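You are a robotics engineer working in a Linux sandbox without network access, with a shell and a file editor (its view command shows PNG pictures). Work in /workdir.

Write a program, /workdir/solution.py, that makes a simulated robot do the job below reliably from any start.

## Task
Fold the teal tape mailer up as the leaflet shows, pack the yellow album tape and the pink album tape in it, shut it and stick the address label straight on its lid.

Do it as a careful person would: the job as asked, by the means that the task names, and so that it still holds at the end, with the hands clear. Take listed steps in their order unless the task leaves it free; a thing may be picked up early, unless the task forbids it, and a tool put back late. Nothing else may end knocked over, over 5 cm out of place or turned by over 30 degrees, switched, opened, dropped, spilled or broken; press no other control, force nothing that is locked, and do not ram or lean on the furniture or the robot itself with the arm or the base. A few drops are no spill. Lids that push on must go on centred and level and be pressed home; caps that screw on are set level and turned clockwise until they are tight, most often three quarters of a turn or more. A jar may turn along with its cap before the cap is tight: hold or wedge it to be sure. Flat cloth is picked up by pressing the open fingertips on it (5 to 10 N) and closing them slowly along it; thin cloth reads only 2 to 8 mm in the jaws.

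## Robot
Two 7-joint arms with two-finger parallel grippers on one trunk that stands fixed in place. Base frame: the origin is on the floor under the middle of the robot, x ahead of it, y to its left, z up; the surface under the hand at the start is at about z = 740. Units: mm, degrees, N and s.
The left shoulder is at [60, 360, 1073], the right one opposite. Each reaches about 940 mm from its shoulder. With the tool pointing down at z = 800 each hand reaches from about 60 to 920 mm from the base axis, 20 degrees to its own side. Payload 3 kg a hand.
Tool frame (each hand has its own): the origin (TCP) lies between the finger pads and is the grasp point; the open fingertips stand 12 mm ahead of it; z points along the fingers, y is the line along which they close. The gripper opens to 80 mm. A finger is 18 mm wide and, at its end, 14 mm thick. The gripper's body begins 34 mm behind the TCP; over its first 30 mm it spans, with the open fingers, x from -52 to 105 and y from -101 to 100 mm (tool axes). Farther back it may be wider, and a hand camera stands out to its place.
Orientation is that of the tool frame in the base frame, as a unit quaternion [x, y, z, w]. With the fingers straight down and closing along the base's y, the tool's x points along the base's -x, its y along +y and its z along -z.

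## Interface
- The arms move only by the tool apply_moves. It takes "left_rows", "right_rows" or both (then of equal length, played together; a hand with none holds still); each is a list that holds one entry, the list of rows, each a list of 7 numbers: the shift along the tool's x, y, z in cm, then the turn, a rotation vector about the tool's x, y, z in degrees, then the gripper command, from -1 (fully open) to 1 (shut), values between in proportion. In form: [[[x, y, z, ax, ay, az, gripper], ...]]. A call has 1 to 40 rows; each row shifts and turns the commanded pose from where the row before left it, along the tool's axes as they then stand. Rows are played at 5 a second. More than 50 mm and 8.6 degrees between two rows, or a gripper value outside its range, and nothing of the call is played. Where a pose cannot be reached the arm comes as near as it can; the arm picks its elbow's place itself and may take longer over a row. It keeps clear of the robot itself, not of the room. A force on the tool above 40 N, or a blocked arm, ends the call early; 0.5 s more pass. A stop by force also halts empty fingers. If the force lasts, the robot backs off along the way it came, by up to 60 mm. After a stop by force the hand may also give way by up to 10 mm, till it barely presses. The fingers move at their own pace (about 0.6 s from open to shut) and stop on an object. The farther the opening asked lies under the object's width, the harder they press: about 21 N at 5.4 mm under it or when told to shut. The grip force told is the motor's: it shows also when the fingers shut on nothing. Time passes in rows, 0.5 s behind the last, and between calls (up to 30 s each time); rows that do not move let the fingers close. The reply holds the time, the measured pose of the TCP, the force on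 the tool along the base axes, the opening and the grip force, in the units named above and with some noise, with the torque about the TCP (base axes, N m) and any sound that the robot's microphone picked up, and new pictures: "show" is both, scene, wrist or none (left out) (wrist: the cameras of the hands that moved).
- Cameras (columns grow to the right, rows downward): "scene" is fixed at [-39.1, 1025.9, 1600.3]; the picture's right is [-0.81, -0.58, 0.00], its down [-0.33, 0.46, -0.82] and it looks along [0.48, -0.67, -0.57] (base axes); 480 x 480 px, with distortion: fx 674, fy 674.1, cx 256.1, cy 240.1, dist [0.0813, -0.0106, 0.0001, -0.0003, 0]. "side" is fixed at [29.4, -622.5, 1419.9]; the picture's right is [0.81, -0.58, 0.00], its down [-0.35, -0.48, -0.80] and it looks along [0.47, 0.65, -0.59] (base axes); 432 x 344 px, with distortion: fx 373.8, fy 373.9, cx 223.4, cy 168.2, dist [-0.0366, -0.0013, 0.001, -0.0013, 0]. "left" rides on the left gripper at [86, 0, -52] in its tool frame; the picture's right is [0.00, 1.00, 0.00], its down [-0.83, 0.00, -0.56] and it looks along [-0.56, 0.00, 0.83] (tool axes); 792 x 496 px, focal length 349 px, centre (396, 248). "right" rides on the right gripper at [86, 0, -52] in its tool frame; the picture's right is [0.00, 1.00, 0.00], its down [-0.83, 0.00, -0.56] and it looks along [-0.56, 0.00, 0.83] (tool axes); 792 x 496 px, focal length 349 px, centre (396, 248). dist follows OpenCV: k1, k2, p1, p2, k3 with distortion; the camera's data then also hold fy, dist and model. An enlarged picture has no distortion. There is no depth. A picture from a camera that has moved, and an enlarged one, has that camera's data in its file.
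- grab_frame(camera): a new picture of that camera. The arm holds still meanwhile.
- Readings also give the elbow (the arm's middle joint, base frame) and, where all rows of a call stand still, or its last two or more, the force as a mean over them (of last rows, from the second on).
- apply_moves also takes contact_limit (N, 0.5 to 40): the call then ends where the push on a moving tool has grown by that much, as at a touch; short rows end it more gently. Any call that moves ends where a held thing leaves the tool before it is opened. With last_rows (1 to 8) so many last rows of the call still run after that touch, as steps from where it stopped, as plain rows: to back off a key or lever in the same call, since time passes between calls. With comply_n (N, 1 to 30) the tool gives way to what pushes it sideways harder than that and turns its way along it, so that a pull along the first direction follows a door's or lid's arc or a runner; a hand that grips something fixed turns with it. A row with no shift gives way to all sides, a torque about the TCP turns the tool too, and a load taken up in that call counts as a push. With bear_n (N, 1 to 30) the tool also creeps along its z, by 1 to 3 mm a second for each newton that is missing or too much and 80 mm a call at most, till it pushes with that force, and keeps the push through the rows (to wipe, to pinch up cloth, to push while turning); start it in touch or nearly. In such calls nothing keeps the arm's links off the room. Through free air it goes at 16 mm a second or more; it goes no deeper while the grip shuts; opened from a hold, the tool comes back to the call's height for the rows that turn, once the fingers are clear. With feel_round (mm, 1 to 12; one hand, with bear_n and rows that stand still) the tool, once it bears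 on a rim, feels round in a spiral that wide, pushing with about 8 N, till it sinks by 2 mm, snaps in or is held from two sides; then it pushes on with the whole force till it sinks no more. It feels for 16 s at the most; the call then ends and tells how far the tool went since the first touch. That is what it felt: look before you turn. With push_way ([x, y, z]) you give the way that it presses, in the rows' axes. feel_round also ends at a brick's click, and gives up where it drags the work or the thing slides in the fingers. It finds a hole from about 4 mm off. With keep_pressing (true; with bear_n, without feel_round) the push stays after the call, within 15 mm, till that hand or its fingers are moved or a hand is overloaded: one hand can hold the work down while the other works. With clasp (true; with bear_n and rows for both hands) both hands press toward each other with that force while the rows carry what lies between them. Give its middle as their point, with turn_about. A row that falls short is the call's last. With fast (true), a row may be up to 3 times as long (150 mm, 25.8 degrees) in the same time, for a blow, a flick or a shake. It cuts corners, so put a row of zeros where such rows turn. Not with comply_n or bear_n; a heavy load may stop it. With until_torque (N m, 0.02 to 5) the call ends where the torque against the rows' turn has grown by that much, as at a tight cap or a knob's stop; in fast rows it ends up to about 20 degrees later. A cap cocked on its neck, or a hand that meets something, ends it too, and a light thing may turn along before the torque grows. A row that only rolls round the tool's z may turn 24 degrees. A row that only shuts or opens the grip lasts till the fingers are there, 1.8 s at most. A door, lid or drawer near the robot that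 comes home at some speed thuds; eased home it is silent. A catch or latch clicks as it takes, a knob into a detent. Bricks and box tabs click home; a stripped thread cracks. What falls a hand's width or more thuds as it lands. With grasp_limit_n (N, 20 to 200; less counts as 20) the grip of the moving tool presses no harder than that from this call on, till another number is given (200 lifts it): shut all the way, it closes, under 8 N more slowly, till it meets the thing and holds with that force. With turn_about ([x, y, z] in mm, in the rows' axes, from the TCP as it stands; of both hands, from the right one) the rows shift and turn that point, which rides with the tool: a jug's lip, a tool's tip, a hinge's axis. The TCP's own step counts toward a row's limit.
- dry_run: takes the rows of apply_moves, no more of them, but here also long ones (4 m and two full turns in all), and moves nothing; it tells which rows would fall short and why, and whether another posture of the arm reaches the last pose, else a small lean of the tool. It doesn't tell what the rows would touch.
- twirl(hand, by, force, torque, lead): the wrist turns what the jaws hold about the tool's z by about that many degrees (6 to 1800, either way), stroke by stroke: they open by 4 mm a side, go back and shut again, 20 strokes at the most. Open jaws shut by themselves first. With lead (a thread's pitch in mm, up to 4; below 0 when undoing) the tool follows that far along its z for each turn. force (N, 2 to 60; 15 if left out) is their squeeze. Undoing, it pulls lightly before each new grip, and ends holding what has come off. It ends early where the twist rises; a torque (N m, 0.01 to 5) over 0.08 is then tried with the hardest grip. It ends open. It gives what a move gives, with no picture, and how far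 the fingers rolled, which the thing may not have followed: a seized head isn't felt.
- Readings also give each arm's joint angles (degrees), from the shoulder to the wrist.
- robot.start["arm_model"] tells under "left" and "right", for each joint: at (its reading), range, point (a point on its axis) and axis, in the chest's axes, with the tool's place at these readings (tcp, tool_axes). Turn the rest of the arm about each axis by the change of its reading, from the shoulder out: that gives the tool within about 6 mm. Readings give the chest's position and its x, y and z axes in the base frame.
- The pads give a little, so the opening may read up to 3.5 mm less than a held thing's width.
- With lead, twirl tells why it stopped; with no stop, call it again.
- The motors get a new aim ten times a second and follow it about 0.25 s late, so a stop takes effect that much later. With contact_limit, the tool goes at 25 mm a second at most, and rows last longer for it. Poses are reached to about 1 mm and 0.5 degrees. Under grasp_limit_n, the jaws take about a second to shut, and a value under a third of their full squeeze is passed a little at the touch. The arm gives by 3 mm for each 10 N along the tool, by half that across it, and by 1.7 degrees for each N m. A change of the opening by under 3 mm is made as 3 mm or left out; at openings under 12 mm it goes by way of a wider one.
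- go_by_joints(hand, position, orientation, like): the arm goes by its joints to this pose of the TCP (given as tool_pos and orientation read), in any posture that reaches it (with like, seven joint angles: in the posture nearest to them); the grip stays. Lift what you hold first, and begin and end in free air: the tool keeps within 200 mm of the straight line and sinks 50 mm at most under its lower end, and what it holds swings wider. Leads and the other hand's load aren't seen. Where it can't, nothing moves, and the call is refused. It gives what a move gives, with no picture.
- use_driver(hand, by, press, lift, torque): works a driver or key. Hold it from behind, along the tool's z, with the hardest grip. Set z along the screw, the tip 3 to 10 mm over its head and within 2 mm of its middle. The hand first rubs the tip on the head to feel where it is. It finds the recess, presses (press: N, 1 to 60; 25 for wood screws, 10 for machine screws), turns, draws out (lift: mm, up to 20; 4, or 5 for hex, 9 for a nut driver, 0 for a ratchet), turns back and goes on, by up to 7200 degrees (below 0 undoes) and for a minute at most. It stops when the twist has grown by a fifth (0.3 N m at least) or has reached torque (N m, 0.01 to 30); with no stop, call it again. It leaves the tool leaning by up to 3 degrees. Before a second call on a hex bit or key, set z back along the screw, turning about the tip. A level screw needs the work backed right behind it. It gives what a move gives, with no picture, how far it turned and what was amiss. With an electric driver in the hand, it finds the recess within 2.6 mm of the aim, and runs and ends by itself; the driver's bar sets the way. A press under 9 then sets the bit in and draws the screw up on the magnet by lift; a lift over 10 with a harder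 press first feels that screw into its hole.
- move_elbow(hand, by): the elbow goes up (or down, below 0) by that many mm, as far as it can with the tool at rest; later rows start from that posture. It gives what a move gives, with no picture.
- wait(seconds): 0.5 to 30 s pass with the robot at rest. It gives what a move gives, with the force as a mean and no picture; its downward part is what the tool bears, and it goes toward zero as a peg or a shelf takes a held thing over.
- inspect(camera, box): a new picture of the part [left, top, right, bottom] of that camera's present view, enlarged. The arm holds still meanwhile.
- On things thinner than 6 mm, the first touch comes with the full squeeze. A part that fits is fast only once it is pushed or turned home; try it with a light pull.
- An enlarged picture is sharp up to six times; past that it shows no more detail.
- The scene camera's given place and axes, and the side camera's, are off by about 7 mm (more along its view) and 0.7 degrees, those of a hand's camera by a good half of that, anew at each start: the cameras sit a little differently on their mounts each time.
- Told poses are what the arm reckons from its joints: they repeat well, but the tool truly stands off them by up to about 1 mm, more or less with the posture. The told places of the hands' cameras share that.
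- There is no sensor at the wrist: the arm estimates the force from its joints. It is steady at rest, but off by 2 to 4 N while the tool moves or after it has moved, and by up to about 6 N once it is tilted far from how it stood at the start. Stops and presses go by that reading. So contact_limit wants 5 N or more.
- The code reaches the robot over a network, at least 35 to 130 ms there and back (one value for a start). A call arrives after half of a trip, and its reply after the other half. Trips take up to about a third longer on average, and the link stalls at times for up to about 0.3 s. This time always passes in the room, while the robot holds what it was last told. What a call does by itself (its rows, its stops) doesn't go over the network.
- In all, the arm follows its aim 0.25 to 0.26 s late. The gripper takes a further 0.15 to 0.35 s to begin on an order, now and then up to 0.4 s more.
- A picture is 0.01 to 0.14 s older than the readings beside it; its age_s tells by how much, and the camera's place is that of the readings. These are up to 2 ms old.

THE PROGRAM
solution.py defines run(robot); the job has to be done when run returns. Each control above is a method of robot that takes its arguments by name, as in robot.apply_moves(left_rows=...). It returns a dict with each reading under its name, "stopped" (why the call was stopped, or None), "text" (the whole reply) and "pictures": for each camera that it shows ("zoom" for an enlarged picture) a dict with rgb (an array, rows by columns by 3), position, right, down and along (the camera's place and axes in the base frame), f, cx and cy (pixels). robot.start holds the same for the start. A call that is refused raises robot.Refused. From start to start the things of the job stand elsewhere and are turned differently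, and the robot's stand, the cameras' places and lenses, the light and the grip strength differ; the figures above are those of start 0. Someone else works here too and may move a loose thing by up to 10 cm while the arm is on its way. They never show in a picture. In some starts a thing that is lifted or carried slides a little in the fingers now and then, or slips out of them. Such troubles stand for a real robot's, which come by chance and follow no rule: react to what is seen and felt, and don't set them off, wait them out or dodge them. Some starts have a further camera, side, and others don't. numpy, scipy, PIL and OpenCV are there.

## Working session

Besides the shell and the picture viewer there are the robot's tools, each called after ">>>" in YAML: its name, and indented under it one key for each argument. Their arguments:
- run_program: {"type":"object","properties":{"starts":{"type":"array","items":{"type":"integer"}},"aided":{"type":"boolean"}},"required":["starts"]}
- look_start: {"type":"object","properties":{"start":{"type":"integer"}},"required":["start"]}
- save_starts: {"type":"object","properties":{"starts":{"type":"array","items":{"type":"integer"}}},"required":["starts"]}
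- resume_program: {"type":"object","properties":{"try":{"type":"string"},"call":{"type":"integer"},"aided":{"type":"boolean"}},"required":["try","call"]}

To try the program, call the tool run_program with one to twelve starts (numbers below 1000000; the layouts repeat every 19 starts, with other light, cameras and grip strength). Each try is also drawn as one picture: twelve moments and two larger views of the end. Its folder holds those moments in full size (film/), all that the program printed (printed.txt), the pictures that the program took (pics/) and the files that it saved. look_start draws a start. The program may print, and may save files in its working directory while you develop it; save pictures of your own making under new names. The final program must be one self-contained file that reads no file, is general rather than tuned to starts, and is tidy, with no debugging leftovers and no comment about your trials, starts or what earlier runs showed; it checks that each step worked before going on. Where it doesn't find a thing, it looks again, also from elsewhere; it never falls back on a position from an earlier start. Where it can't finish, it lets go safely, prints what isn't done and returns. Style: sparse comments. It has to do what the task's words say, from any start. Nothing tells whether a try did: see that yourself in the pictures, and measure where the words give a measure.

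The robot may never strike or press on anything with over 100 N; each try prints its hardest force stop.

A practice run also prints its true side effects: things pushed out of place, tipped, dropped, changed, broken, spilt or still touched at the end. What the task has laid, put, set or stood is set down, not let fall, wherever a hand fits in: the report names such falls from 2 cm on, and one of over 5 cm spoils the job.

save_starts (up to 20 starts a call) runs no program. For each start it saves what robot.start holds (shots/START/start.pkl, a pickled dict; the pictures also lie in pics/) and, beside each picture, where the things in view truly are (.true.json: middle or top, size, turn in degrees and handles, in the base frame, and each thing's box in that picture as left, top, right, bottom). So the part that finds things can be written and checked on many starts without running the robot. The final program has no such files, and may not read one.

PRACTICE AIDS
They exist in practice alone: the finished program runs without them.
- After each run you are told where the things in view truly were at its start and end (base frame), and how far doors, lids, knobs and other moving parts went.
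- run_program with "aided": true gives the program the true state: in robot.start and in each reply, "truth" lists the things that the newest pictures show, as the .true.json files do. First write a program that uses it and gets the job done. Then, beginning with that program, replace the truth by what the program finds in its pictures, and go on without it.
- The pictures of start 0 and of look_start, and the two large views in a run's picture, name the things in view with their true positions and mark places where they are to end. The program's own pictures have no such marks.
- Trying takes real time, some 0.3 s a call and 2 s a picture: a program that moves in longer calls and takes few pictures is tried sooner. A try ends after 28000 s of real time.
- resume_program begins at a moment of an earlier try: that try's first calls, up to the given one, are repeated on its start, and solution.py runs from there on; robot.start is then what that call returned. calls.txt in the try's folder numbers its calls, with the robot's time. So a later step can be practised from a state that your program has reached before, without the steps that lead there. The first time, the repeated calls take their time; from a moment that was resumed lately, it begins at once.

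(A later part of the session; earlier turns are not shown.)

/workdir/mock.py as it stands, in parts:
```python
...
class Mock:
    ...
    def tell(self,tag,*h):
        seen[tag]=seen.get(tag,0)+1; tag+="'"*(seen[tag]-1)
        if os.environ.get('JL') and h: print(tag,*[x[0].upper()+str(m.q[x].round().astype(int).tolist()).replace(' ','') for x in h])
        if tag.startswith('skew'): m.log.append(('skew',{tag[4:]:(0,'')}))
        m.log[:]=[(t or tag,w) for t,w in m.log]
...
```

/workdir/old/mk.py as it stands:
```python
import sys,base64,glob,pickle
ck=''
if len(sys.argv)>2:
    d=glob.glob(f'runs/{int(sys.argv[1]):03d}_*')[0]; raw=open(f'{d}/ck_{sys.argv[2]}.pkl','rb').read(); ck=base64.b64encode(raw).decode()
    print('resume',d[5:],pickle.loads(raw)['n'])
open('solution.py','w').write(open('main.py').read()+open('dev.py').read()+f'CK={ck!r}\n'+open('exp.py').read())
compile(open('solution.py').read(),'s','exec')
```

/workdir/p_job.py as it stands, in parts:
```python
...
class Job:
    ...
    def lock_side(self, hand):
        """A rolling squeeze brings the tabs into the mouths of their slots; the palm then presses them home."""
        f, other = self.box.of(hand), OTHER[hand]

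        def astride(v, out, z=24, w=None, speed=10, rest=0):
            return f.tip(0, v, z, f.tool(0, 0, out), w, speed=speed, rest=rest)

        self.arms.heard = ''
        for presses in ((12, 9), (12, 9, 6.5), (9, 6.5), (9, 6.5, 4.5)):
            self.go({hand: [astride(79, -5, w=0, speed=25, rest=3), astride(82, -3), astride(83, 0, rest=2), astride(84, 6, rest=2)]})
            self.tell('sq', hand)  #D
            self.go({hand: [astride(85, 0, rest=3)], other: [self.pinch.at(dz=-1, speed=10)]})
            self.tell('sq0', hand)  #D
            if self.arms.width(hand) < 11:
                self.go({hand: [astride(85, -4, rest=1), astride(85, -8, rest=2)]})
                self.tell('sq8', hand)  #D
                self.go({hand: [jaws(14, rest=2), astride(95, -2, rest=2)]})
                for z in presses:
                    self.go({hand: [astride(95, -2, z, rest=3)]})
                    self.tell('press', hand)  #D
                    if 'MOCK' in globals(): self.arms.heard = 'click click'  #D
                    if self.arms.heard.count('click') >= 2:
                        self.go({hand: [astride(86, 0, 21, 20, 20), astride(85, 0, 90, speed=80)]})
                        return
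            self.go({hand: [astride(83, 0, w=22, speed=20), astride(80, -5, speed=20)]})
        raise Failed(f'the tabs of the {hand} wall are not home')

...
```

```bash
cd /workdir && cat p_eyes.py; cat dev.py; cat mk.py; cat e_full.py e_drop.py e_t.py sites.py; cat sum.sh tr.sh keep.sh fin.py
```

```text
# ---- seeing

def teal(r, g, b):
    return np.clip((g - r) / (g + r + 20) / 0.4, -0.1, 1.5)


def wood(r, g, b):
    return np.clip((r - g) / (r + g + 20) / 0.15, -0.2, 1.3)


def not_wood(r, g, b):
    return -wood(r, g, b)


def rosy(r, g, b):
    return (r + b - 2 * g) / (r + g + b + 30)


def pale(r, g, b):
    return np.sqrt((r + g + b) / 300)


def colour(r, g, b):
    return 4 * np.log(np.dstack([r, g, b]) + 25)


def block(us, vs, zs):
    return np.array([(u, v, z) for u in us for v in vs for z in zs], float)


class Shape:
    """Convex parts, or else anticlockwise chains of edges, inside which a feature of the picture is higher than outside."""

    def __init__(self, feature, *parts, convex=True):
        self.feature, self.parts, self.convex = feature, [np.array(part, float) for part in parts], convex

    def outline(self, eye, spacing):
        """Points on the outline as it is seen from eye, with their outward normals."""
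        points, normals = [], []
        for part in self.parts:
            if self.convex:
                order = ConvexHull((part - eye)[:, :2] / (eye - part)[:, 2:]).vertices
                part = part[[*order, order[0]]]
            for a, b in zip(part, part[1:]):
                n = max(1, round(np.linalg.norm(b - a) / spacing))
                normal = np.cross(b - a, eye - a)
                points += [a + (b - a) * (k + 0.5) / n for k in range(n)]
                normals += [normal / np.linalg.norm(normal)] * n
        return np.array(points), np.array(normals)


HALF = [(282.7, 0), (282.7, 52), (276, 66), (262, 72.6), (227, 72.6), (221, 78.5), (202.5, 129), (167, 129), (144, 114), (127, 96), (119, 80),
        (115.5, 87), (114, 112), (99.5, 137.5), (58, 137.5), (57.7, 150), (53.8, 151), (50.7, 215.5), (-50.7, 215.5), (-53.8, 151), (-57.7, 150),
        (-58, 137.5), (-99.5, 137.5), (-114, 112), (-115.5, 87), (-117.6, 85), (-117.6, 11), (-110, 7.3), (-107, 0)]
BLANK = Shape(teal, [(u, v, 2.8) for u, v in HALF], [(u, -v, 2.8) for u, v in HALF[::-1]], convex=False)
WINGS = Shape(teal, [(u - 56.5, v, 1.4) for u, v in HALF[3:11]], [(u - 56.5, -v, 1.4) for u, v in HALF[10:2:-1]], convex=False)
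BOX = Shape(teal, block((-58, 58), (-89.4, 89.4), (0, 63)), block((-54.3, 58), (-89.4, 89.4), [62.5]))
MAT_FRONT = Shape(not_wood, [(0, 560, 0), (0, -560, 0)], convex=False)
MAT_END = Shape(not_wood, [(220, 0, 0), (0, 0, 0)], convex=False)
HOLDER = Shape(wood, block((-60, 60), (-62.5, 62.5), (0, 8)))
TAPE_TOP = block((-54.5, 54.5), (-8.5, 8.5), [78])
STANDING, LYING = (Shape(colour, block((-54.5, 54.5), (-v, v), [z]), block((-54.5, 54.5), (-v, v), (0, z))) for v, z in ((8.5, 70), (35, 17)))
ON_FEEDER = Shape(pale, block((-45, 45), (-30, 30), [75]))
ON_LID = Shape(pale, block((-45, 45), (-30, 30), [0]))
HANGING = Shape(pale, [(-30, -30, 0), (0, -30, -2), (30, -30, -6), (30, 30, -6), (0, 30, -2), (-30, 30, 0)], convex=False)


class View:
    """A picture from a hand's camera. mount is the shift and turn by which that camera sits off its told place."""

    before = None  # an earlier view, whose edges do not count

    def __init__(self, picture, mount, opening):
        self.rgb, self.mount, self.shift, self.features = picture['rgb'].astype(np.float32), mount, np.zeros(3), {}
        self.position = np.array(picture['position'], float)
        self.axes = np.array([picture[k] for k in ('right', 'down', 'along')], float).T
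        self.f, self.centre = picture['f'], vec(picture['cx'], picture['cy']) - 0.5
        row, column = np.indices(self.rgb.shape[:2])
        aside, low = abs(column - picture['cx']), row - 332
        self.fingers = (low > 0) & (aside > 1.65 * opening - 25) & (aside < 1.8 * opening + 73 + low * (0.7 + 0.006 * opening))

    def eye(self):
        return self.position + self.shift + self.axes @ self.mount[:3]

    def pixels(self, points):
        local = (points - self.eye()) @ (self.axes @ rot(self.mount[3:], 1))
        return self.centre + self.f * local[..., :2] / np.maximum(local[..., 2:], 1e-3)

    def sample(self, feature, points, blur=0.7):
        """The feature at a table of points; nan where they are not in sight."""
        if (feature, blur) not in self.features:
            image = cv2.GaussianBlur(feature(*cv2.split(self.rgb)), (0, 0), blur)
            image[self.fingers] = np.nan
            self.features[feature, blur] = image
        where = np.clip(self.pixels(points), -9, 9999).astype(np.float32)
        return cv2.remap(self.features[feature, blur], where, None, cv2.INTER_LINEAR, borderValue=(np.nan,) * 3)

    def mean(self, feature, frame, us, vs, zs):
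        values = self.sample(feature, frame.origin + block(us, vs, zs)[None] @ frame.axes.T)
        return np.nansum(values) / max(np.isfinite(values).sum(), 1)

    def step(self, shape, points, across, blur=0.7):
        """How much the feature falls across these points; for colour, how much it changes."""
        change = self.sample(shape.feature, points - across, blur) - self.sample(shape.feature, points + across, blur)
        change = change if change.ndim == 2 else np.linalg.norm(change, axis=2)
        return change - self.before.step(shape, points, across, blur) if self.before else change

    def match(self, shape, origin, axes, reach):
        """The outline points that have an edge within reach, its pixels and normals, and how many points are in sight."""
        points, normals = shape.outline((self.eye() - origin) @ axes, 5)
        placed, normals = origin + points @ axes.T, normals @ axes.T
        pixel = normals * np.linalg.norm(placed - self.eye(), axis=1)[:, None] / self.f
        offsets = np.arange(-reach, reach + 0.1, 0.25)
        steps = self.step(shape, placed[:, None] + offsets[:, None] * pixel[:, None], 1.5 * pixel[:, None])
        seen = np.isfinite(steps).all(1)
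        best = np.nan_to_num(steps * (1 - 0.3 * (offsets / reach) ** 2)).argmax(1)
        good = seen & (steps[range(len(best)), best] > 0.15) & (abs(offsets[best]) < reach)
        found = placed + offsets[best, None] * pixel
        outward = self.pixels(found + pixel) - self.pixels(found)
        return points[good], self.pixels(found)[good], outward[good] / np.linalg.norm(outward[good], axis=1)[:, None], seen.sum()


def scan(views, shape, near, reach, pitch, turns):
    """The frame near this one in which the shape's outline shows best, and how well it shows."""
    steps = [np.arange(-r, r + 0.1, pitch) for r in np.broadcast_to(reach, 2)]
    origins, best = near.origin + block(*steps, [0]), (-np.inf, near)
    for turn in turns:
        axes, total, count = rot(Z, near.yaw + turn), 0, 0
        for view in views:
            points, normals = shape.outline((view.eye() - near.origin) @ axes, max(1.5 * pitch, 6))
            fall = view.step(shape, origins[:, None] + points @ axes.T, pitch * normals @ axes.T, max(pitch / 3, 0.7))
            total, count = total + np.nansum(np.minimum(fall, 1), axis=1), count + np.isfinite(fall).sum(1) + 0.25 * len(points)
        score = total / count
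        if score.max() > best[0]:
            best = score.max(), Frame(origins[score.argmax()], near.yaw + turn)
    return best[1], best[0]


def fit(views, shape, origin, axes, reaches, give=(30, 30, 0.2, 0.03, 0.03, 10), slack=()):
    """The shift and turn in its own axes that lay the shape on the edges seen, and the share of its outline that fits.
    give is how far each of them may be expected to go; slack lists further (array, give) to be found along with them."""
    x = np.concatenate([np.zeros(6)] + [array for array, _ in slack])
    sigma = np.concatenate([give] + [spread for _, spread in slack])

    def misses(x):
        at = 6
        for array, _ in slack:
            array[:], at = x[at:at + len(array)], at + len(array)
        p, M = origin + axes @ x[:3], axes @ rot(x[3:6], 1)
        return np.concatenate([np.sum((view.pixels(p + points @ M.T) - pixels) * normals, axis=1)
                               for view, (points, pixels, normals, _) in zip(views, matches)])

    for reach in reaches:
        matches = [view.match(shape, origin + axes @ x[:3], axes @ rot(x[3:6], 1), reach) for view in views]
        x = least_squares(lambda x: np.r_[reach / 2 * np.arctan(misses(x) * 3 / reach), x / sigma], x, x_scale=sigma, max_nfev=15).x
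        missed = abs(misses(x))
    return x[:6], np.sum(missed < 2) / max(sum(m[3] for m in matches), 20)


def settle(views, shape, frame, reaches=(5, 3), **how):
    x, share = fit(views, shape, frame.origin, frame.axes, reaches, **how)
    return Frame(frame.at(x[0], x[1], 0), frame.yaw + x[5]), share


def locate(views, shape, near, reach, turn, pitch=8):
    """Where the shape lies, within reach mm and turn degrees of near, and the share of its outline that fits there."""
    frame, _ = scan(views, shape, near, reach, pitch, np.arange(-turn, turn + 1, 6))
    frame, _ = scan(views, shape, frame, 1.5 * pitch, pitch / 4, np.arange(-4.5, 5, 1.5))
    return settle(views, shape, frame)
# ---- dev shim
import pickle, base64
LOG=[];SNAPS=[]
class Counted:
    def __init__(s, r, n=0):
        s.r=r; s.n=n; s.start=r.start; s.Refused=r.Refused; s.truth=r.start.get('truth',[]); s.known={t['name']:t for t in s.truth}
    def __getattr__(s, k):
        f=getattr(s.r,k)
        def g(**kw):
            o=f(**kw); s.n+=1
            if isinstance(o,dict) and 'left_joint angles' in o: LOG.append((k,kw,{q:v for q,v in o.items() if q not in('pictures','truth')}))
            if isinstance(o,dict) and o.get('truth'): s.truth=o['truth']; s.known.update({t['name']:t for t in s.truth})
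            return o
        return g
ABBR={'front wall':'fw','back wall':'bw','lid':'lid','tuck flap':'tuck'}
def _tr(self):
    o=[]; head=[]
    for t in self.robot.truth:
        n=t['name'].replace('teal tape mailer','').strip()
        if 'now' in t:
            v=t['now']; k=ABBR.get(n) or ''.join(w[0] for w in n.split())
            if abs(v)>=1.5 and (abs(v-90)>=1.5 or k in('lid','tuck','llw','rlw') or k not in self.done90): o.append(f"{k}={v:.0f}")
            if k=='bw' and getattr(self,'fine',0): o.append(f'BW={v:.1f}')
            if abs(v-90)<1.5: self.done90.add(k)
            else: self.done90.discard(k)
        elif n=='' and self.box is not None:
            c=self.box.local(t['centre']); head=[f"box({c[0]:.0f},{c[1]:.0f},{c[2]:.0f}) y{t['yaw']+90-self.box.yaw:.0f} t{t['tilt']}"]
        elif ('album' in n or n=='address label') and self.box is not None and 'centre' in t:
            c=self.box.local(t['centre'])
            if np.hypot(c[0],c[1])<150: o.append(f"~{n[0].upper()}({c[0]:.0f},{c[1]:.0f},{c[2]:.0f})y{t['yaw']-self.box.yaw:.0f}t{t['tilt']}")
    A={t['name'][17:]:t['now'] for t in self.robot.truth if 'now' in t}
    for h in SIDE:
        if all(h+k in A for k in(' outer wall',' wall top',' inner wall')):
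            a=np.cumsum([A[h+k] for k in(' outer wall',' wall top',' inner wall')])
            if a[2]>240 and getattr(self,'locking',None)==h: head.append(f"tab({88+vec(61.5,6.5,62)@cos(a):.1f},{1.4+vec(61.5,6.5,62)@sin(a):.1f})o{a[0]:.1f}")
    return ' '.join(head+sorted(o))
def _tell(self,tag,*hands):
    if not hasattr(self,'done90'): self.done90=set()
    self.locking=hands[0] if hands and tag[:2] in('ho','sq','pr','lk') else None
    self.fine=tag[:2]=='zz' or tag in('u97','lean7','square','r90','hooked','sq0')
    a=self.arms; r=a.last; f=self.box or Frame((0,0,740),0); o=[]
    for h in hands:
        p,M=a.pose(h); q=f.local(p+M@vec(0,0,12)); F=f.axes.T@a.force(h)
        o.append(f"{h[0].upper()}({q[0]:.0f},{q[1]:.0f},{q[2]:.1f}) F({F[0]:.0f},{F[1]:.0f},{F[2]:.0f}) w{a.width(h)}")
    snd=[l for l in r['text'].split('\n') if any(k in l for k in('sound','click','thud'))]
    with open('trace.txt','a') as fh: print(f"{tag} #{self.robot.n} t{r['clock']:.0f}",*o,_tr(self),*snd,file=fh)
    if tag in('fail','end'): print(tag,f"t{r['clock']:.0f}",*o,_tr(self))
def _true(self,name): return self.robot.known.get(name)
def _tframe(self,name,add=90):
    t=_true(self,name); return Frame((*t['centre'][:2],740),t['yaw']+add)
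def _mark(self,name):
    import cloudless
def _enc(v):
    if type(v).__module__ in('builtins','numpy'):
        return {k:_enc(x) for k,x in v.items()} if type(v) is dict else [_enc(x) for x in v] if type(v) is list else v
    return {'__cls':type(v).__name__,'d':{k:_enc(x) for k,x in v.__dict__.items() if k not in('robot','arms')}}
def _dec(v,j):
    if type(v) is dict and '__cls' in v:
        o=object.__new__(globals()[v['__cls']]); o.__dict__.update({k:_dec(x,j) for k,x in v['d'].items()})
        if v['__cls']=='Eyes': o.robot=j.robot
        return o
    return {k:_dec(x,j) for k,x in v.items()} if type(v) is dict else [_dec(x,j) for x in v] if type(v) is list else v
def _mark(self,name):
    st={k:_enc(v) for k,v in self.__dict__.items() if k not in('robot','arms','go','wait')}
    pickle.dump(dict(n=self.robot.n,aim=self.arms.aim,goal=self.arms.goal,st=st,known=self.robot.known),open(f'ck_{name}.pkl','wb'))
    with open('trace.txt','a') as fh: print(f'[ck {name} #{self.robot.n}]',file=fh)
_look0=Job.look
def _look(self,*cams):
    if 'MOCK' in globals(): return [None]*len(cams)
    out=[]
    for c in cams:
        out+=_look0(self,c)
        SNAPS.append(dict(n=self.robot.n,cam=c,known=dict(self.robot.known),truth=self.robot.truth,box=self.box and (self.box.origin,self.box.yaw),pose=self.arms.pose(c),w=self.arms.width(c),mount=self.mounts[c].copy(),skew=self.skew,line=__import__('sys')._getframe(1).f_code.co_name))
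    return out
def _seen(self,what,f,share):
    o=f'  > {what} {share:.2f}'
    if f is not None:
        o+=f' ({f.origin[0]:.0f},{f.origin[1]:.0f},{f.yaw:.0f})'; K=self.robot.known; T=None
        if K and 'mailer' in what: T=self.tframe('teal tape mailer')
        if K and 'label' in what and 'address label' in K: T=self.tframe('address label')
        if K and 'tapes' in what and len(self.slots)==2 and 'pink album tape' in K and 'yellow album tape' in K:
            y,p=(self.tframe(c+' album tape',0) for c in('yellow','pink')); T=Frame((y.origin+p.origin)/2,y.yaw)
        if T: d=T.local(f.origin); o+=f' err({d[0]:.1f},{d[1]:.1f},{(f.yaw-T.yaw+90)%180-90:.1f})'
    if 'MOCK' not in globals():
        with open('trace.txt','a') as fh: print(o,file=fh)
Job.look=_look; Job.seen=_seen; Job.snap=_look
def _note(self,lines,stop):
    o=[re.sub(r'out of reach, approached as far as the arm can: ','short ',t)[:170] for t in lines if 'out of reach' in t]+([stop[:90]] if stop else [])
    if o and 'MOCK' not in globals():
        with open('trace.txt','a') as fh: print('  !',self.robot.n,*o,file=fh)
Arms.note=_note
Arms.force=lambda self,hand: np.array(self.last.get(hand + '_mean force', self.last[hand + '_force']), float)
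Job.tell=_tell; Job.true=_true; Job.tframe=_tframe; Job.mark=_mark
def begin(robot):
    ck=pickle.loads(base64.b64decode(CK)) if CK else None
    robot.start.setdefault('pictures',{})
    j=Job(Counted(robot,ck['n'] if ck else 0))
    if ck:
        j.arms.aim={h:(*a,ck['gap'][h]) for h,a in ck['aim'].items()} if 'gap' in ck else ck['aim']
        j.arms.goal=dict(j.arms.aim)
        j.robot.known={**ck['known'],**j.robot.known}
        for k,v in ck['st'].items(): setattr(j,k,_dec(v,j))
    return j
def run(robot):
    j=begin(robot)
    try: experiment(j)
    except Failed as e:
        print('FAILED',e); j.tell('fail','left','right')
        with suppress(Failed): j.let_go()
    if 'MOCK' not in globals(): pickle.dump(LOG,open('log.pkl','wb')); pickle.dump(SNAPS,open('snaps.pkl','wb'))
def mock_lid(j):
    f=j.box
    MOCK.extra['lid']=np.array([f.at(u,v,z) for u in(55,58) for v,z in((-77,62),(77,62),(-129,105),(129,105),(-129,148),(129,148),(-73,228),(73,228))])
def mock_took(j):
    del MOCK.O['yellow a' if 'yellow a' in MOCK.O else 'pink alb']
def mock_eyes(j):
    G=globals(); MOCK.free=True
    def rack():
        y,p=(j.tframe(c+' album tape',0) for c in('yellow','pink')); return Frame((y.origin+p.origin)/2,y.yaw)
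    def find(self,what,search,least):
        if os.environ.get('AGAIN'):
            for place in ((445, 185, 325, 25, 20), (415, 285, 325, -20, 20)): self.look_from(*place)
            self.tell('again')
        if what=='the mat': e,l=SITES[MOCK.layout]; return Frame((e+4,l+617,740),0)
        if what=='the flat mailer': self.look_from(470,140,290,110,0); self.tell('P2'); return j.tframe('teal tape mailer')
        if what=='the mailer': return self.box
        if what=='the label': return j.tframe('address label')
        return rack() if 'tapes' in what else self.label_place()
    class V:
        def mean(s,f,fr,us,vs,zs): return vs[0]/100 if f is rosy else f is wood
    Job.has_filled=lambda s,b:True; Job.next_slot=lambda s,v:s.slots[0]
    Job.find=find; Job.spot_tapes=lambda s,*a:(rack(),1); Job.spot_mat=lambda s,v:(None,0); Job.look=lambda s,*h:[V() for _ in h]; Job.calibrate=lambda s,v,f:(f,1)
    G['settle']=G['locate']=lambda v,s,f,*a,**k:(f,1); G['fit']=lambda *a,**k:(np.zeros(6),1)
import os
import sys,base64,glob,pickle,os
def source(exp='exp.py',ck=''):
    return ''.join(open(f).read() for f in('p_base.py','p_eyes.py','p_job.py','dev.py') if os.path.exists(f))+f'CK={ck!r}\n'+open(exp).read()
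if __name__=='__main__':
    ck=''
    if len(sys.argv)>2:
        a=sys.argv[1].split(':'); d=glob.glob(f'runs/{int(a[0]):03d}_*'+('' if len(a)<2 else 'start'+a[1]))[0]; raw=open(f'{d}/ck_{sys.argv[2]}.pkl','rb').read(); ck=base64.b64encode(raw).decode()
        print('resume',d[5:],pickle.loads(raw)['n'])
    s=source(ck=ck); compile(s,'s','exec'); open('solution.py','w').write(s)
def experiment(j):
    if 'MOCK' in globals(): mock_eyes(j)
    j.erect(); j.pack(); j.close(); j.label(); j.tell('end')
def note(*a):
    with open('trace.txt','a') as fh: print(*a,file=fh)
def experiment(j):
    j.carrying=None
    rng=np.random.default_rng(SEED)
    j.find_box(0.4); before=j.look('right')[0]; j.take_tape()
    start=j.arms.goal['right'][0].copy()
    for k in range(N):
        h=j.carrying; t=rng.uniform(0.3,1.15) if FLAT else rng.uniform(.56,1.03); g=j.gate()[0]; p=start+(g-start)*t; p[2]=TABLE+(172 if FLAT else 160)
        M=BASE.of(h).tool(rng.uniform(0,90) if h=='right' else rng.uniform(0,60),rng.uniform(-8,8)*FLAT,rng.uniform(-8,8)*FLAT)
        if h=='left': j.go({'right':[BASE.tip(400,-560,330,BASE.tool(0,20))]})
        j.go({h:j.arms.travel(h,*([to(j.arms.goal[h][0]*[1,0,1]+Y*(j.box.origin[1]-100),speed=150)] if h=='left' else []),to(p,M,speed=150))}); j.go({h:[to(p-Z*(0 if FLAT or t<.55 else 95),speed=80),jaws(60,rest=4),to(p)]}); j.carrying=None
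        j.park(left=[]); j.park(right=[])
        for tries in range(2):
            try:
                j.find_box(0.4); f=j.spot_change(before)
                note('TRUE',k,[(t['centre'],t['yaw'],t['tilt']) for t in j.robot.truth if 'yellow' in t['name']])
                if not f: return
                j.retrieve(f); break
            except Failed as e:
                note('FAIL',e); j.let_go()
        if not j.carrying: return
    j.lay_tape(2.8,36,35); j.look('right'); j.tell('end')
SEED,N,FLAT=3,6,0
def experiment(j):
    A,B='left','right'
    j.pinch.up+=7
    j.crease_back_wall(A,B)
    j.slide(B, j.site(A)); j.fold_back_ear(A); j.hand_over(A, 23, 69, 22, -10); j.tell('end')
SITES={0: (356, 8), 1: (356, 58), 2: (306, -44), 3: (256, 5), 4: (306, -46), 5: (256, 49), 6: (356, 6), 7: (406, -104), 8: (306, 1), 9: (256, -49), 10: (406, -39), 11: (306, 54), 12: (406, 108), 13: (356, 1), 14: (256, -92), 15: (206, -100), 16: (256, 53), 17: (306, 55), 18: (356, 10)}
BOXES={0: (568.0, 45.0), 1: (542.0, 109.0), 2: (467.0, -25.0), 3: (420.0, -22.0), 4: (496.0, -76.0), 5: (368.0, 63.0), 6: (533.0, 39.0), 7: (540.0, -81.0), 8: (416.0, -14.0), 9: (352.0, -17.0), 10: (535.0, -75.0), 11: (433.0, 53.0), 12: (551.0, 123.0), 13: (436.0, 10.0), 14: (408.0, -47.0), 15: (386.0, -57.0), 16: (447.0, 59.0), 17: (496.0, 36.0), 18: (437.0, -33.0)}
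def layout_of(j):
    c=j.true('teal tape mailer')['centre']
    return min(BOXES,key=lambda s:np.hypot(BOXES[s][0]-c[0],BOXES[s][1]-c[1]))
#!/bin/bash
for d in runs/$1_*; do echo "== ${d#runs/} L$(( ${d##*start} % 19 )) $(grep -c '^press' $d/trace.txt)pr $(grep -c '^sq0' $d/trace.txt)sq $(grep '^c68' $d/trace.txt | cut -d' ' -f2 | tr '\n' ' ')"; grep -E '^  !|^again|^fail|moved|> change' $d/trace.txt | grep -v 'changed by as much' | sed 's/stopped in //; s/ #[0-9]* t[0-9]*//' | cut -c1-${2:-130}; done
#!/bin/bash
sed 's/ #[0-9]* t[0-9]*//; s/heard: //' runs/$1_*$2/trace.txt | cut -c1-${3:-170}
#!/bin/bash
for d in runs/$1_*; do n=$(basename $d); mkdir -p data/$n; cp -r $d/pics/* data/$n/ 2>/dev/null; cp $d/known.pkl $d/snaps.pkl data/$n/ 2>/dev/null; done
import re,ast
src=''
for f in ('p_base.py','p_eyes.py','p_job.py'):
    t=''.join(l for l in open(f) if not l.rstrip().endswith('#D'))
    src=(src.rstrip('\n')+'\n\n\n' if src else '')+t.strip('\n')+'\n'
assert not re.search(r'MOCK|\.tell\(|\.seen\(|\.mark\(|\.note\(|#D|truth|open\(',src)
compile(src,'s','exec'); open('solution.py','w').write(src); open('final_latest.py','w').write(src)
tree=ast.parse(src)
names=[n.id for n in ast.walk(tree) if isinstance(n,ast.Name) and isinstance(n.ctx,ast.Load)]+[n.attr for n in ast.walk(tree) if isinstance(n,ast.Attribute) and isinstance(n.ctx,ast.Load)]
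for n in ast.walk(tree):
    if isinstance(n,(ast.FunctionDef,ast.ClassDef)):
        if n.name not in names and n.name not in('run','__init__'): print('unused def',n.name)
    if isinstance(n,ast.FunctionDef):
        loads={m.id for m in ast.walk(n) if isinstance(m,ast.Name) and isinstance(m.ctx,ast.Load)}
        stores={m.id for m in ast.walk(n) if isinstance(m,ast.Name) and isinstance(m.ctx,ast.Store)}|{a.arg for a in n.args.args}
        u=stores-loads-{'_','self'}
        if u: print('unused in',n.name,u)
for n in tree.body:
    if isinstance(n,ast.Assign):
        for m in ast.walk(n.targets[0]):
            if isinstance(m,ast.Name) and m.id not in names: print('unused global',m.id)
print(len(src.split('\n')),'lines; longest',max(map(len,src.split('\n'))))
```

```bash
cd /workdir && ls runs | tail -20; for s in 179 172 173 174; do echo == $s; ./tr.sh 107 $s 200 | grep -E '^(hooked|sq|press)' ; done
```

```text
104_start170
104_start178
105_start164
106_start164
107_start171
107_start172
107_start173
107_start174
107_start175
107_start176
107_start177
107_start179
107_start180
107_start186
107_start187
107_start197
109_start171
110_start171
111_start171
112_start171
== 179
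square L(-53,69,27.3) F(-1,-1,6) w2.8 box(1,-2,4) y0 t3 BW=90.4 bw=90 fw=92 lbe=74 lfe=-2
hooked R(1,-77,26.6) F(-1,1,-2) w35.8 box(2,-1,4) y0 t2 tab(52.1,11.0)o89.9 BW=91.2 fw=91 lbe=75 riw=83 row=90 rwt=69
sq R(1,-85,25.6) F(1,-1,0) w9.8 box(3,0,4) y0 t2 tab(81.9,4.2)o90.4 lbe=76 riw=121 rwt=59
sq0 R(0,-84,24.3) F(-2,-0,-2) w9.0 box(1,1,2) y1 t1 tab(81.9,4.1)o90.4 BW=91.1 lbe=71 riw=120 rwt=60
sq8 R(1,-85,25.6) F(-1,-4,1) w10.1 box(2,2,3) y1 t1 tab(81.9,4.0)o90.4 lbe=71 riw=119 rwt=61
press R(0,-91,20.2) F(-2,5,13) w14.3 box(1,-3,2) y0 t0 tab(81.9,3.6)o90.2 bw=82 lbe=71 riw=115 rwt=65
press R(0,-90,19.7) F(-3,4,19) w14.0 box(1,-3,2) y0 t0 tab(81.9,3.1)o90.0 bw=82 lbe=71 riw=110 rwt=70
sq R(1,-84,25.0) F(3,-1,-2) w9.5 box(1,0,3) y0 t1 tab(81.9,4.2)o90.4 bw=81 lbe=71 riw=121 rwt=59
sq0 R(1,-85,25.1) F(1,-2,-3) w9.0 box(1,0,2) y0 t0 tab(81.9,4.1)o90.4 BW=81.2 bw=81 lbe=71 riw=120 rwt=60
sq8 R(2,-85,25.6) F(2,-7,2) w10.1 box(1,1,2) y1 t0 tab(82.0,4.0)o90.4 bw=81 lbe=71 riw=119 rwt=61
press R(0,-91,20.1) F(-1,6,14) w12.6 box(0,-4,2) y0 t0 tab(82.0,3.6)o90.2 bw=82 lbe=71 riw=115 rwt=65
press R(0,-90,19.7) F(-2,5,21) w15.1 box(0,-3,2) y0 t0 tab(80.5,3.2)o89.9 bw=82 lbe=71 riw=109 rwt=69
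press R(0,-90,19.6) F(-3,4,27) w15.1 box(0,-3,2) y0 t0 tab(80.5,3.2)o89.8 bw=82 lbe=71 riw=109 rwt=70
sq R(1,-84,25.3) F(2,-3,-1) w9.5 box(1,0,3) y0 t1 tab(81.9,4.2)o90.4 bw=81 lbe=71 riw=121 rwt=59
sq0 R(1,-85,25.5) F(0,-3,-1) w9.0 box(1,0,2) y0 t0 tab(81.9,4.1)o90.4 BW=81.3 bw=81 lbe=71 riw=120 rwt=60
sq8 R(2,-85,26.4) F(3,-7,-0) w10.1 box(1,1,2) y0 t1 tab(81.9,4.0)o90.4 bw=81 lbe=71 riw=118 rwt=61
press R(0,-91,19.7) F(-2,3,21) w15.1 box(0,-3,2) y0 t0 tab(81.9,3.2)o90.2 bw=82 lbe=71 riw=111 rwt=69
press R(1,-90,18.5) F(-3,2,25) w15.1 box(0,-3,2) y0 t0 tab(81.4,2.1)o90.3 bw=83 lbe=71 riw=100 rwt=79
sq R(1,-84,25.6) F(1,-1,-3) w9.8 box(1,0,2) y0 t1 tab(82.0,3.4)o90.1 bw=88 lbe=71 riw=113 rwt=67
sq0 R(1,-85,25.6) F(2,-3,-2) w9.2 box(0,0,2) y0 t0 tab(81.9,2.9)o90.3 BW=87.5 bw=88 lbe=71 riw=108 rwt=72
sq8 R(2,-85,26.1) F(1,-8,2) w10.4 box(1,1,2) y1 t0 tab(82.1,2.2)o90.4 bw=88 lbe=71 riw=102 rwt=78
press R(0,-91,18.6) F(-2,4,15) w14.6 box(0,-3,2) y0 t0 tab(82.0,2.1)o89.7 bw=84 lbe=71 riw=100 rwt=80 click, click
hooked L(0,76,25.8) F(0,-0,0) w35.8 box(1,-1,1) y0 t0 tab(52.1,7.2)o90.2 liw=52 low=90 lwt=99 riw=99 rwt=80
sq L(1,84,25.4) F(-0,-3,3) w9.8 box(1,-1,2) y0 t0 tab(82.0,4.0)o90.3 liw=119 lwt=61 riw=99 rwt=80
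sq0 L(1,85,25.0) F(1,-3,2) w9.0 box(1,0,2) y0 t0 tab(81.9,3.4)o90.1 liw=113 lwt=67 riw=99 rwt=80
sq8 L(2,85,25.1) F(1,2,2) w10.4 box(1,-1,2) y0 t0 tab(82.0,2.4)o90.4 liw=104 lwt=76 riw=99 rwt=80
press L(0,90,19.3) F(0,-9,17) w14.6 box(0,3,2) y1 t0 tab(81.9,1.9)o89.7 liw=99 lwt=82 riw=99 rwt=80 click, click
== 172
square L(-53,69,27.4) F(-3,-2,8) w2.9 box(2,1,4) y0 t2 BW=88.7 bw=89 fw=92 lbe=79
hooked R(1,-77,26.7) F(-1,0,3) w35.6 box(4,2,4) y0 t2 tab(55.7,9.1)o89.8 BW=89.3 fw=91 lbe=80 riw=85 row=90 rwt=70
sq R(0,-83,24.9) F(-2,5,0) w9.9 box(4,1,4) y0 t2 tab(81.8,4.2)o90.4 lbe=80 riw=120 rwt=60
sq0 R(-1,-83,24.1) F(-4,4,0) w9.0 box(2,2,2) y1 t1 tab(81.9,4.1)o90.4 BW=89.3 lbe=75 riw=120 rwt=60
sq8 R(-0,-83,25.8) F(-3,1,2) w9.9 box(2,2,3) y1 t1 tab(82.0,4.0)o90.4 lbe=75 riw=118 rwt=61
press R(0,-90,19.0) F(-4,9,15) w14.7 box(1,-2,2) y0 t0 tab(81.9,2.1)o89.7 bw=88 lbe=75 riw=101 rwt=79
press R(0,-89,18.8) F(-6,9,21) w14.7 box(1,-2,2) y0 t0 tab(82.0,2.0)o89.7 bw=88 lbe=75 riw=100 rwt=81 click, click
hooked L(1,77,25.6) F(-4,-0,2) w35.9 box(1,2,1) y0 t0 BW=87.5 bw=88 liw=49 low=90 lwt=99 riw=98 rwt=81
sq L(1,85,25.7) F(-1,-1,4) w9.9 box(1,1,2) y0 t0 tab(81.9,3.7)o90.2 liw=116 lwt=64 riw=98 rwt=81
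sq0 L(1,86,25.3) F(1,2,4) w9.2 box(1,1,1) y0 t0 tab(81.9,3.0)o90.3 liw=109 lwt=71 riw=98 rwt=81
sq8 L(2,87,24.7) F(0,7,3) w10.8 box(1,0,1) y0 t0 tab(81.9,2.0)o90.4 liw=101 lwt=80 riw=98 rwt=81 click, click
press L(1,92,18.6) F(-3,-3,15) w14.3 box(0,4,1) y0 t0 tab(81.9,1.8)o89.7 liw=98 lwt=82 riw=98 rwt=81
== 173
square L(-53,69,27.1) F(-2,-0,6) w2.6 box(2,-2,4) y0 t3 BW=89.0 bw=89 fw=92 lbe=78
hooked R(1,-76,25.8) F(0,0,0) w36.0 box(4,-1,4) y0 t2 tab(52.8,11.1)o89.7 BW=89.7 fw=91 lbe=80 riw=86 rwt=66
sq R(1,-84,25.2) F(2,-2,3) w9.9 box(4,0,4) y1 t2 tab(81.9,4.2)o90.4 lbe=80 riw=120 rwt=59
sq0 R(0,-85,24.0) F(-2,-1,-0) w8.9 box(3,0,2) y1 t1 tab(81.8,4.1)o90.4 BW=89.6 lbe=73 riw=120 rwt=60
sq8 R(1,-85,24.6) F(-3,-6,2) w10.2 box(4,1,3) y1 t1 tab(82.0,3.3)o90.4 lbe=73 riw=112 rwt=68
press R(0,-91,20.1) F(-7,3,19) w13.9 box(2,-4,2) y0 t0 tab(81.9,3.2)o90.1 bw=82 lbe=73 riw=111 rwt=69
press R(1,-91,19.1) F(-5,3,25) w13.5 box(1,-3,2) y0 t0 tab(82.0,2.3)o90.0 bw=83 lbe=73 riw=103 rwt=78
sq R(2,-85,24.3) F(-0,-3,1) w9.6 box(2,0,3) y1 t1 tab(81.8,4.1)o90.4 bw=83 lbe=73 riw=119 rwt=60
sq0 R(2,-86,24.5) F(0,-5,1) w9.2 box(2,-1,2) y0 t1 tab(82.0,3.6)o90.3 BW=82.8 bw=83 lbe=73 riw=115 rwt=65
sq8 R(2,-86,25.1) F(1,-8,3) w10.6 box(2,0,3) y1 t1 tab(82.0,2.7)o90.4 bw=83 lbe=73 riw=106 rwt=74
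press R(1,-92,18.9) F(-3,3,18) w13.9 box(1,-4,2) y0 t0 tab(81.9,2.1)o89.9 bw=83 lbe=73 riw=101 rwt=79
press R(1,-91,17.9) F(-2,3,22) w13.9 box(1,-4,2) y0 t0 tab(81.9,1.0)o89.6 bw=88 lbe=73 riw=91 rwt=90 click, click
hooked L(0,77,25.7) F(0,-0,2) w36.6 box(1,-2,1) y0 t0 tab(53.7,6.4)o90.2 liw=54 low=90 lwt=99
sq L(1,83,26.4) F(1,-6,3) w9.9 box(1,-1,2) y0 t0 tab(81.9,3.7)o90.2 liw=116 lwt=64
sq0 L(1,84,26.0) F(-1,-2,3) w9.2 box(2,-1,2) y0 t0 tab(82.0,3.0)o89.9 liw=109 lwt=71
sq8 L(1,84,25.7) F(3,-0,2) w10.6 box(2,-2,2) y0 t0 tab(82.0,2.0)o90.4 liw=100 lwt=80 click, click
press L(0,90,18.8) F(-3,-7,15) w14.5 box(0,2,1) y1 t0 tab(82.0,1.9)o89.7 liw=99 lwt=82
== 174
square L(-52,69,26.9) F(-2,-1,6) w2.8 box(3,-1,4) y0 t2 BW=90.0 bw=90 fw=92 lbe=76
hooked R(2,-77,26.0) F(0,-0,-1) w36.0 box(4,-1,4) y0 t2 tab(53.1,10.5)o89.9 BW=90.7 fw=91 lbe=77 riw=84 row=90 rwt=68
sq R(2,-84,25.6) F(2,-2,1) w9.5 box(4,1,3) y0 t2 tab(81.8,4.2)o90.4 lbe=77 riw=121 rwt=59
sq0 R(0,-84,24.1) F(-3,-1,-1) w9.0 box(2,1,2) y1 t0 tab(81.8,4.1)o90.4 BW=90.6 lbe=72 riw=120 rwt=60
sq8 R(1,-85,25.4) F(-3,-6,3) w10.0 box(3,2,3) y1 t1 tab(81.9,3.7)o90.4 lbe=72 riw=115 rwt=64
press R(1,-91,20.3) F(-3,6,16) w14.8 box(1,-2,2) y0 t0 tab(81.9,3.6)o90.1 bw=82 lbe=72 riw=114 rwt=66
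press R(1,-91,19.8) F(-3,5,22) w14.5 box(1,-2,2) y0 t0 tab(81.9,2.9)o90.0 bw=82 lbe=72 riw=108 rwt=72
sq R(1,-84,24.8) F(-0,-3,-1) w9.5 box(2,1,2) y0 t1 tab(81.9,4.2)o90.4 bw=82 lbe=72 riw=121 rwt=59
sq0 R(2,-85,25.0) F(-1,-4,0) w9.0 box(2,0,2) y0 t0 tab(81.9,4.0)o90.4 BW=81.6 bw=82 lbe=72 riw=119 rwt=61
sq8 R(2,-85,26.3) F(0,-8,2) w10.0 box(2,1,3) y1 t1 tab(81.9,3.8)o90.4 bw=82 lbe=72 riw=116 rwt=63
press R(1,-91,20.2) F(-5,2,18) w15.0 box(1,-3,2) y0 t0 tab(82.0,3.3)o90.1 bw=82 lbe=72 riw=112 rwt=68
press R(1,-91,19.4) F(-6,4,22) w15.0 box(1,-3,2) y0 t0 tab(81.9,2.5)o90.0 bw=83 lbe=72 riw=104 rwt=76
press R(1,-91,18.7) F(-4,4,26) w15.0 box(1,-2,2) y0 t0 tab(82.0,1.7)o89.6 bw=83 lbe=72 riw=97 rwt=83 click, click
hooked L(0,77,26.3) F(-1,-1,2) w36.0 box(2,-1,1) y0 t0 tab(52.2,7.1)o90.3 liw=53 low=90 lwt=99 riw=95 rwt=85
sq L(1,83,26.3) F(-0,-5,6) w9.5 box(2,-1,2) y0 t0 tab(81.9,4.1)o90.4 liw=119 lwt=60 riw=95 rwt=85
sq0 L(1,84,25.9) F(-1,-2,7) w9.0 box(2,-1,2) y0 t0 tab(82.0,3.5)o90.1 liw=113 lwt=67 riw=95 rwt=85
sq8 L(2,84,25.3) F(-2,2,6) w10.5 box(2,-1,2) y0 t0 tab(81.9,2.5)o90.4 liw=105 lwt=76 riw=95 rwt=85
press L(0,90,18.4) F(-3,-7,14) w14.8 box(1,3,2) y1 t0 tab(81.9,1.9)o89.7 liw=99 lwt=82 riw=95 rwt=85 click, click
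```

```bash
cd /workdir && cp p_job.py old/p_job_112.py && python3 - <<'E'
s=open('p_job.py').read()
s=s.replace("for presses in ((12, 9), (12, 9, 6.5), (9, 6.5), (9, 6.5, 4.5)):","for presses in [(12, 9, 6.5)] + [(12, 9, 6.5, 4.5)] * 5:")
open('p_job.py','w').write(s)
E
cat > e_t.py <<'E'
def experiment(j):
    j.lock_side('right'); j.tell('end')
E
cat sites.py e_t.py > exp.py; python3 mk.py 107:179 hookedright
```

```text
resume 107_start179 65
```

>>> resume_program:
  try: "107_start179"
  call: 65
  aided: true

```text
start 179: the program ran to its end; ended at 186 s after 8 calls; force stops 0; side effects: tape mailer front is still touched; picture: runs/113_start179/film.png
truly, at the start (base frame, mm): teal tape mailer middle [416.0, -14.0, 741.0], turned -74.0 degrees; yellow album tape middle [494.0, -341.0, 783.0], turned 144.0 degrees; teal tape mailer inside top [420.0, -12.0, 743.0], turned -74.0 degrees; pink album tape middle [452.0, -398.0, 783.0], turned 144.0 degrees; address label middle [394.0, 393.0, 815.0], turned -93.0 degrees; mailer leaflet middle [695.0, 379.0, 873.0], turned -95.0 degrees; teal tape mailer left lid wing middle [555.0, 129.0, 741.0], turned to 0.0 degrees (shut 90.0, open 0.0); tape holder middle [473.0, -369.0, 751.0], turned 144.0 degrees; teal tape mailer tuck flap middle [660.0, 55.0, 741.0], turned to -0.0 degrees (shut 90.0, open 0.0); preamp tube middle [470.0, -507.0, 780.0], turned -90.0 degrees; power tube middle [535.0, -507.0, 794.0], turned -90.0 degrees; teal tape mailer lid middle [582.0, 33.0, 741.0], turned to -0.0 degrees (shut 90.0, open 0.0); teal tape mailer left back ear middle [468.0, 115.0, 741.0], turned to 0.0 degrees (shut 90.0, open 0.0); teal tape mailer right inner wall middle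 [466.0, -193.0, 741.0], turned to 0.0 degrees (shut 90.0, open 0.0); blue pole magnet middle [865.0, 209.0, 759.0], turned 90.0 degrees; red pole magnet middle [865.0, 182.0, 759.0], turned 90.0 degrees
truly, at the end (base frame, mm): teal tape mailer middle [465.0, 3.0, 742.0], turned -90.0 degrees; yellow album tape middle [494.0, -341.0, 783.0], turned 144.0 degrees; teal tape mailer inside top [469.0, 3.0, 744.0], turned -90.0 degrees; pink album tape middle [452.0, -398.0, 783.0], turned 144.0 degrees; address label middle [394.0, 393.0, 815.0], turned -93.0 degrees; teal tape mailer left front ear middle [408.0, 112.0, 772.0], turned to -1.4 degrees (shut 90.0, open 0.0); teal tape mailer right wall top middle [467.0, -83.0, 804.0], turned to 79.8 degrees (shut 90.0, open 0.0); teal tape mailer right inner wall middle [466.0, -79.0, 774.0], turned to 99.4 degrees (shut 90.0, open 0.0); teal tape mailer right outer wall middle [466.0, -86.0, 773.0], turned to 89.6 degrees (shut 90.0, open 0.0); teal tape mailer right lid wing middle [533.0, -96.0, 858.0], turned to 0.4 degrees (shut 90.0, open 0.0); teal tape mailer front wall middle [409.0, 2.0, 773.0], turned to 89.5 degrees (shut 90.0, open 0.0); teal tape mailer right front ear middle [435.0, -83.0, 772.0], turned to 89.5 degrees (shut 90.0, open 0.0); teal tape mailer left outer wall middle [465.0, 122.0, 742.0], turned to 0.8 degrees (shut 90.0, open 0.0); teal tape mailer right back ear middle [499.0, -82.0, 772.0], turned to 89.5 degrees (shut 90.0, open 0.0); teal tape mailer left back ear middle [499.0, 96.0, 772.0], turned to 70.7 degrees (shut 90.0, open 0.0); teal tape mailer left wall top middle [464.0, 155.0, 743.0], turned to 0.0 degrees (shut 90.0, open 0.0)
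truly, parts that move: teal tape mailer left lid wing turns from 90 (shut) to 0 (open) degrees: 0 at the start, -4.3 to 0.2 on the way, -1.2 at the end; teal tape mailer tuck flap turns from 90 (shut) to 0 (open) degrees: -0 at the start, -0 to 4.1 on the way, 4.1 at the end; teal tape mailer lid turns from 90 (shut) to 0 (open) degrees: -0 at the start, -2.3 to 6.5 on the way, 6.5 at the end; teal tape mailer left back ear turns from 90 (shut) to 0 (open) degrees: 0 at the start, -0.1 to 126.4 on the way, 70.7 at the end; teal tape mailer right inner wall turns from 90 (shut) to 0 (open) degrees: 0 at the start, 0 to 120.6 on the way, 99.4 at the end; teal tape mailer left inner wall turns from 90 (shut) to 0 (open) degrees: 0 at the start, 0 to 0 on the way, -0 at the end; teal tape mailer right wall top turns from 90 (shut) to 0 (open) degrees: 0 at the start, 0 to 80.1 on the way, 79.8 at the end; teal tape mailer right front ear turns from 90 (shut) to 0 (open) degrees: -0 at the start, -0 to 143.1 on the way, 89.5 at the end
end t186 box(1,-1,2) y0 t1 lbe=71 riw=99 rwt=80
```

```bash
cd /workdir && ./tr.sh 113 179; cat sites.py e_full.py > exp.py; time LIM=4 python3 mock.py exp.py 2>&1 | cut -c1-220 | tail -60
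```

```text
sq R(2,-84,25.5) F(1,-1,0) w9.8 box(3,0,4) y0 t2 tab(81.9,4.2)o90.4 lbe=76 riw=121 rwt=59
sq0 R(0,-84,24.2) F(-2,-0,-2) w9.0 box(1,1,2) y1 t1 tab(81.9,4.1)o90.4 BW=91.1 lbe=71 riw=120 rwt=60
sq8 R(1,-84,25.7) F(-1,-4,1) w10.1 box(2,2,3) y1 t1 tab(81.9,4.0)o90.4 lbe=71 riw=119 rwt=61
press R(0,-91,20.2) F(-2,5,13) w14.3 box(1,-3,2) y0 t0 tab(81.9,3.6)o90.2 bw=82 lbe=71 riw=115 rwt=65
press R(0,-90,19.7) F(-3,4,19) w14.0 box(1,-3,2) y0 t0 tab(81.9,3.1)o90.0 bw=82 lbe=71 riw=110 rwt=70
press R(0,-90,18.7) F(-3,3,23) w13.7 box(1,-3,2) y0 t0 tab(81.9,2.0)o89.9 bw=83 lbe=71 riw=100 rwt=80 click, click
end box(1,-1,2) y0 t1 lbe=71 riw=99 rwt=80
in | R:lid body [19x 0]
out | R:lid body [19x 0]
skew | l0  [11x 0]; l15  [3]; r0  [4 5 9 14 15]; r20  [8 16]
lab | nearL  [0:4 13:-6 17:-32]
skewl15 | L j2 [3]
off | R:pickup body [7:3]
wing | R j2 [7:2 10:2 12:3]
wing' | L j2 [7:4 10:4 12:4]
T138 | R:pickup l6 [8:4]
skewl0 | nearL  [13:3 17:-23]
labup | nearL  [13:1 17:-25]
labpinch | nearL  [13:-3 17:-28]
peeled | nearL  [13:-3 17:-28]
turned | nearR  [15:-4]
be1 | L:labelfe l5p [15:3]
be' | R:picksup body [15]
be1' | R:picksup body [15:2]
end | Jr:pickup l6 [15]
real	0m50.118s
user	1m32.111s
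sys	0m0.141s
```

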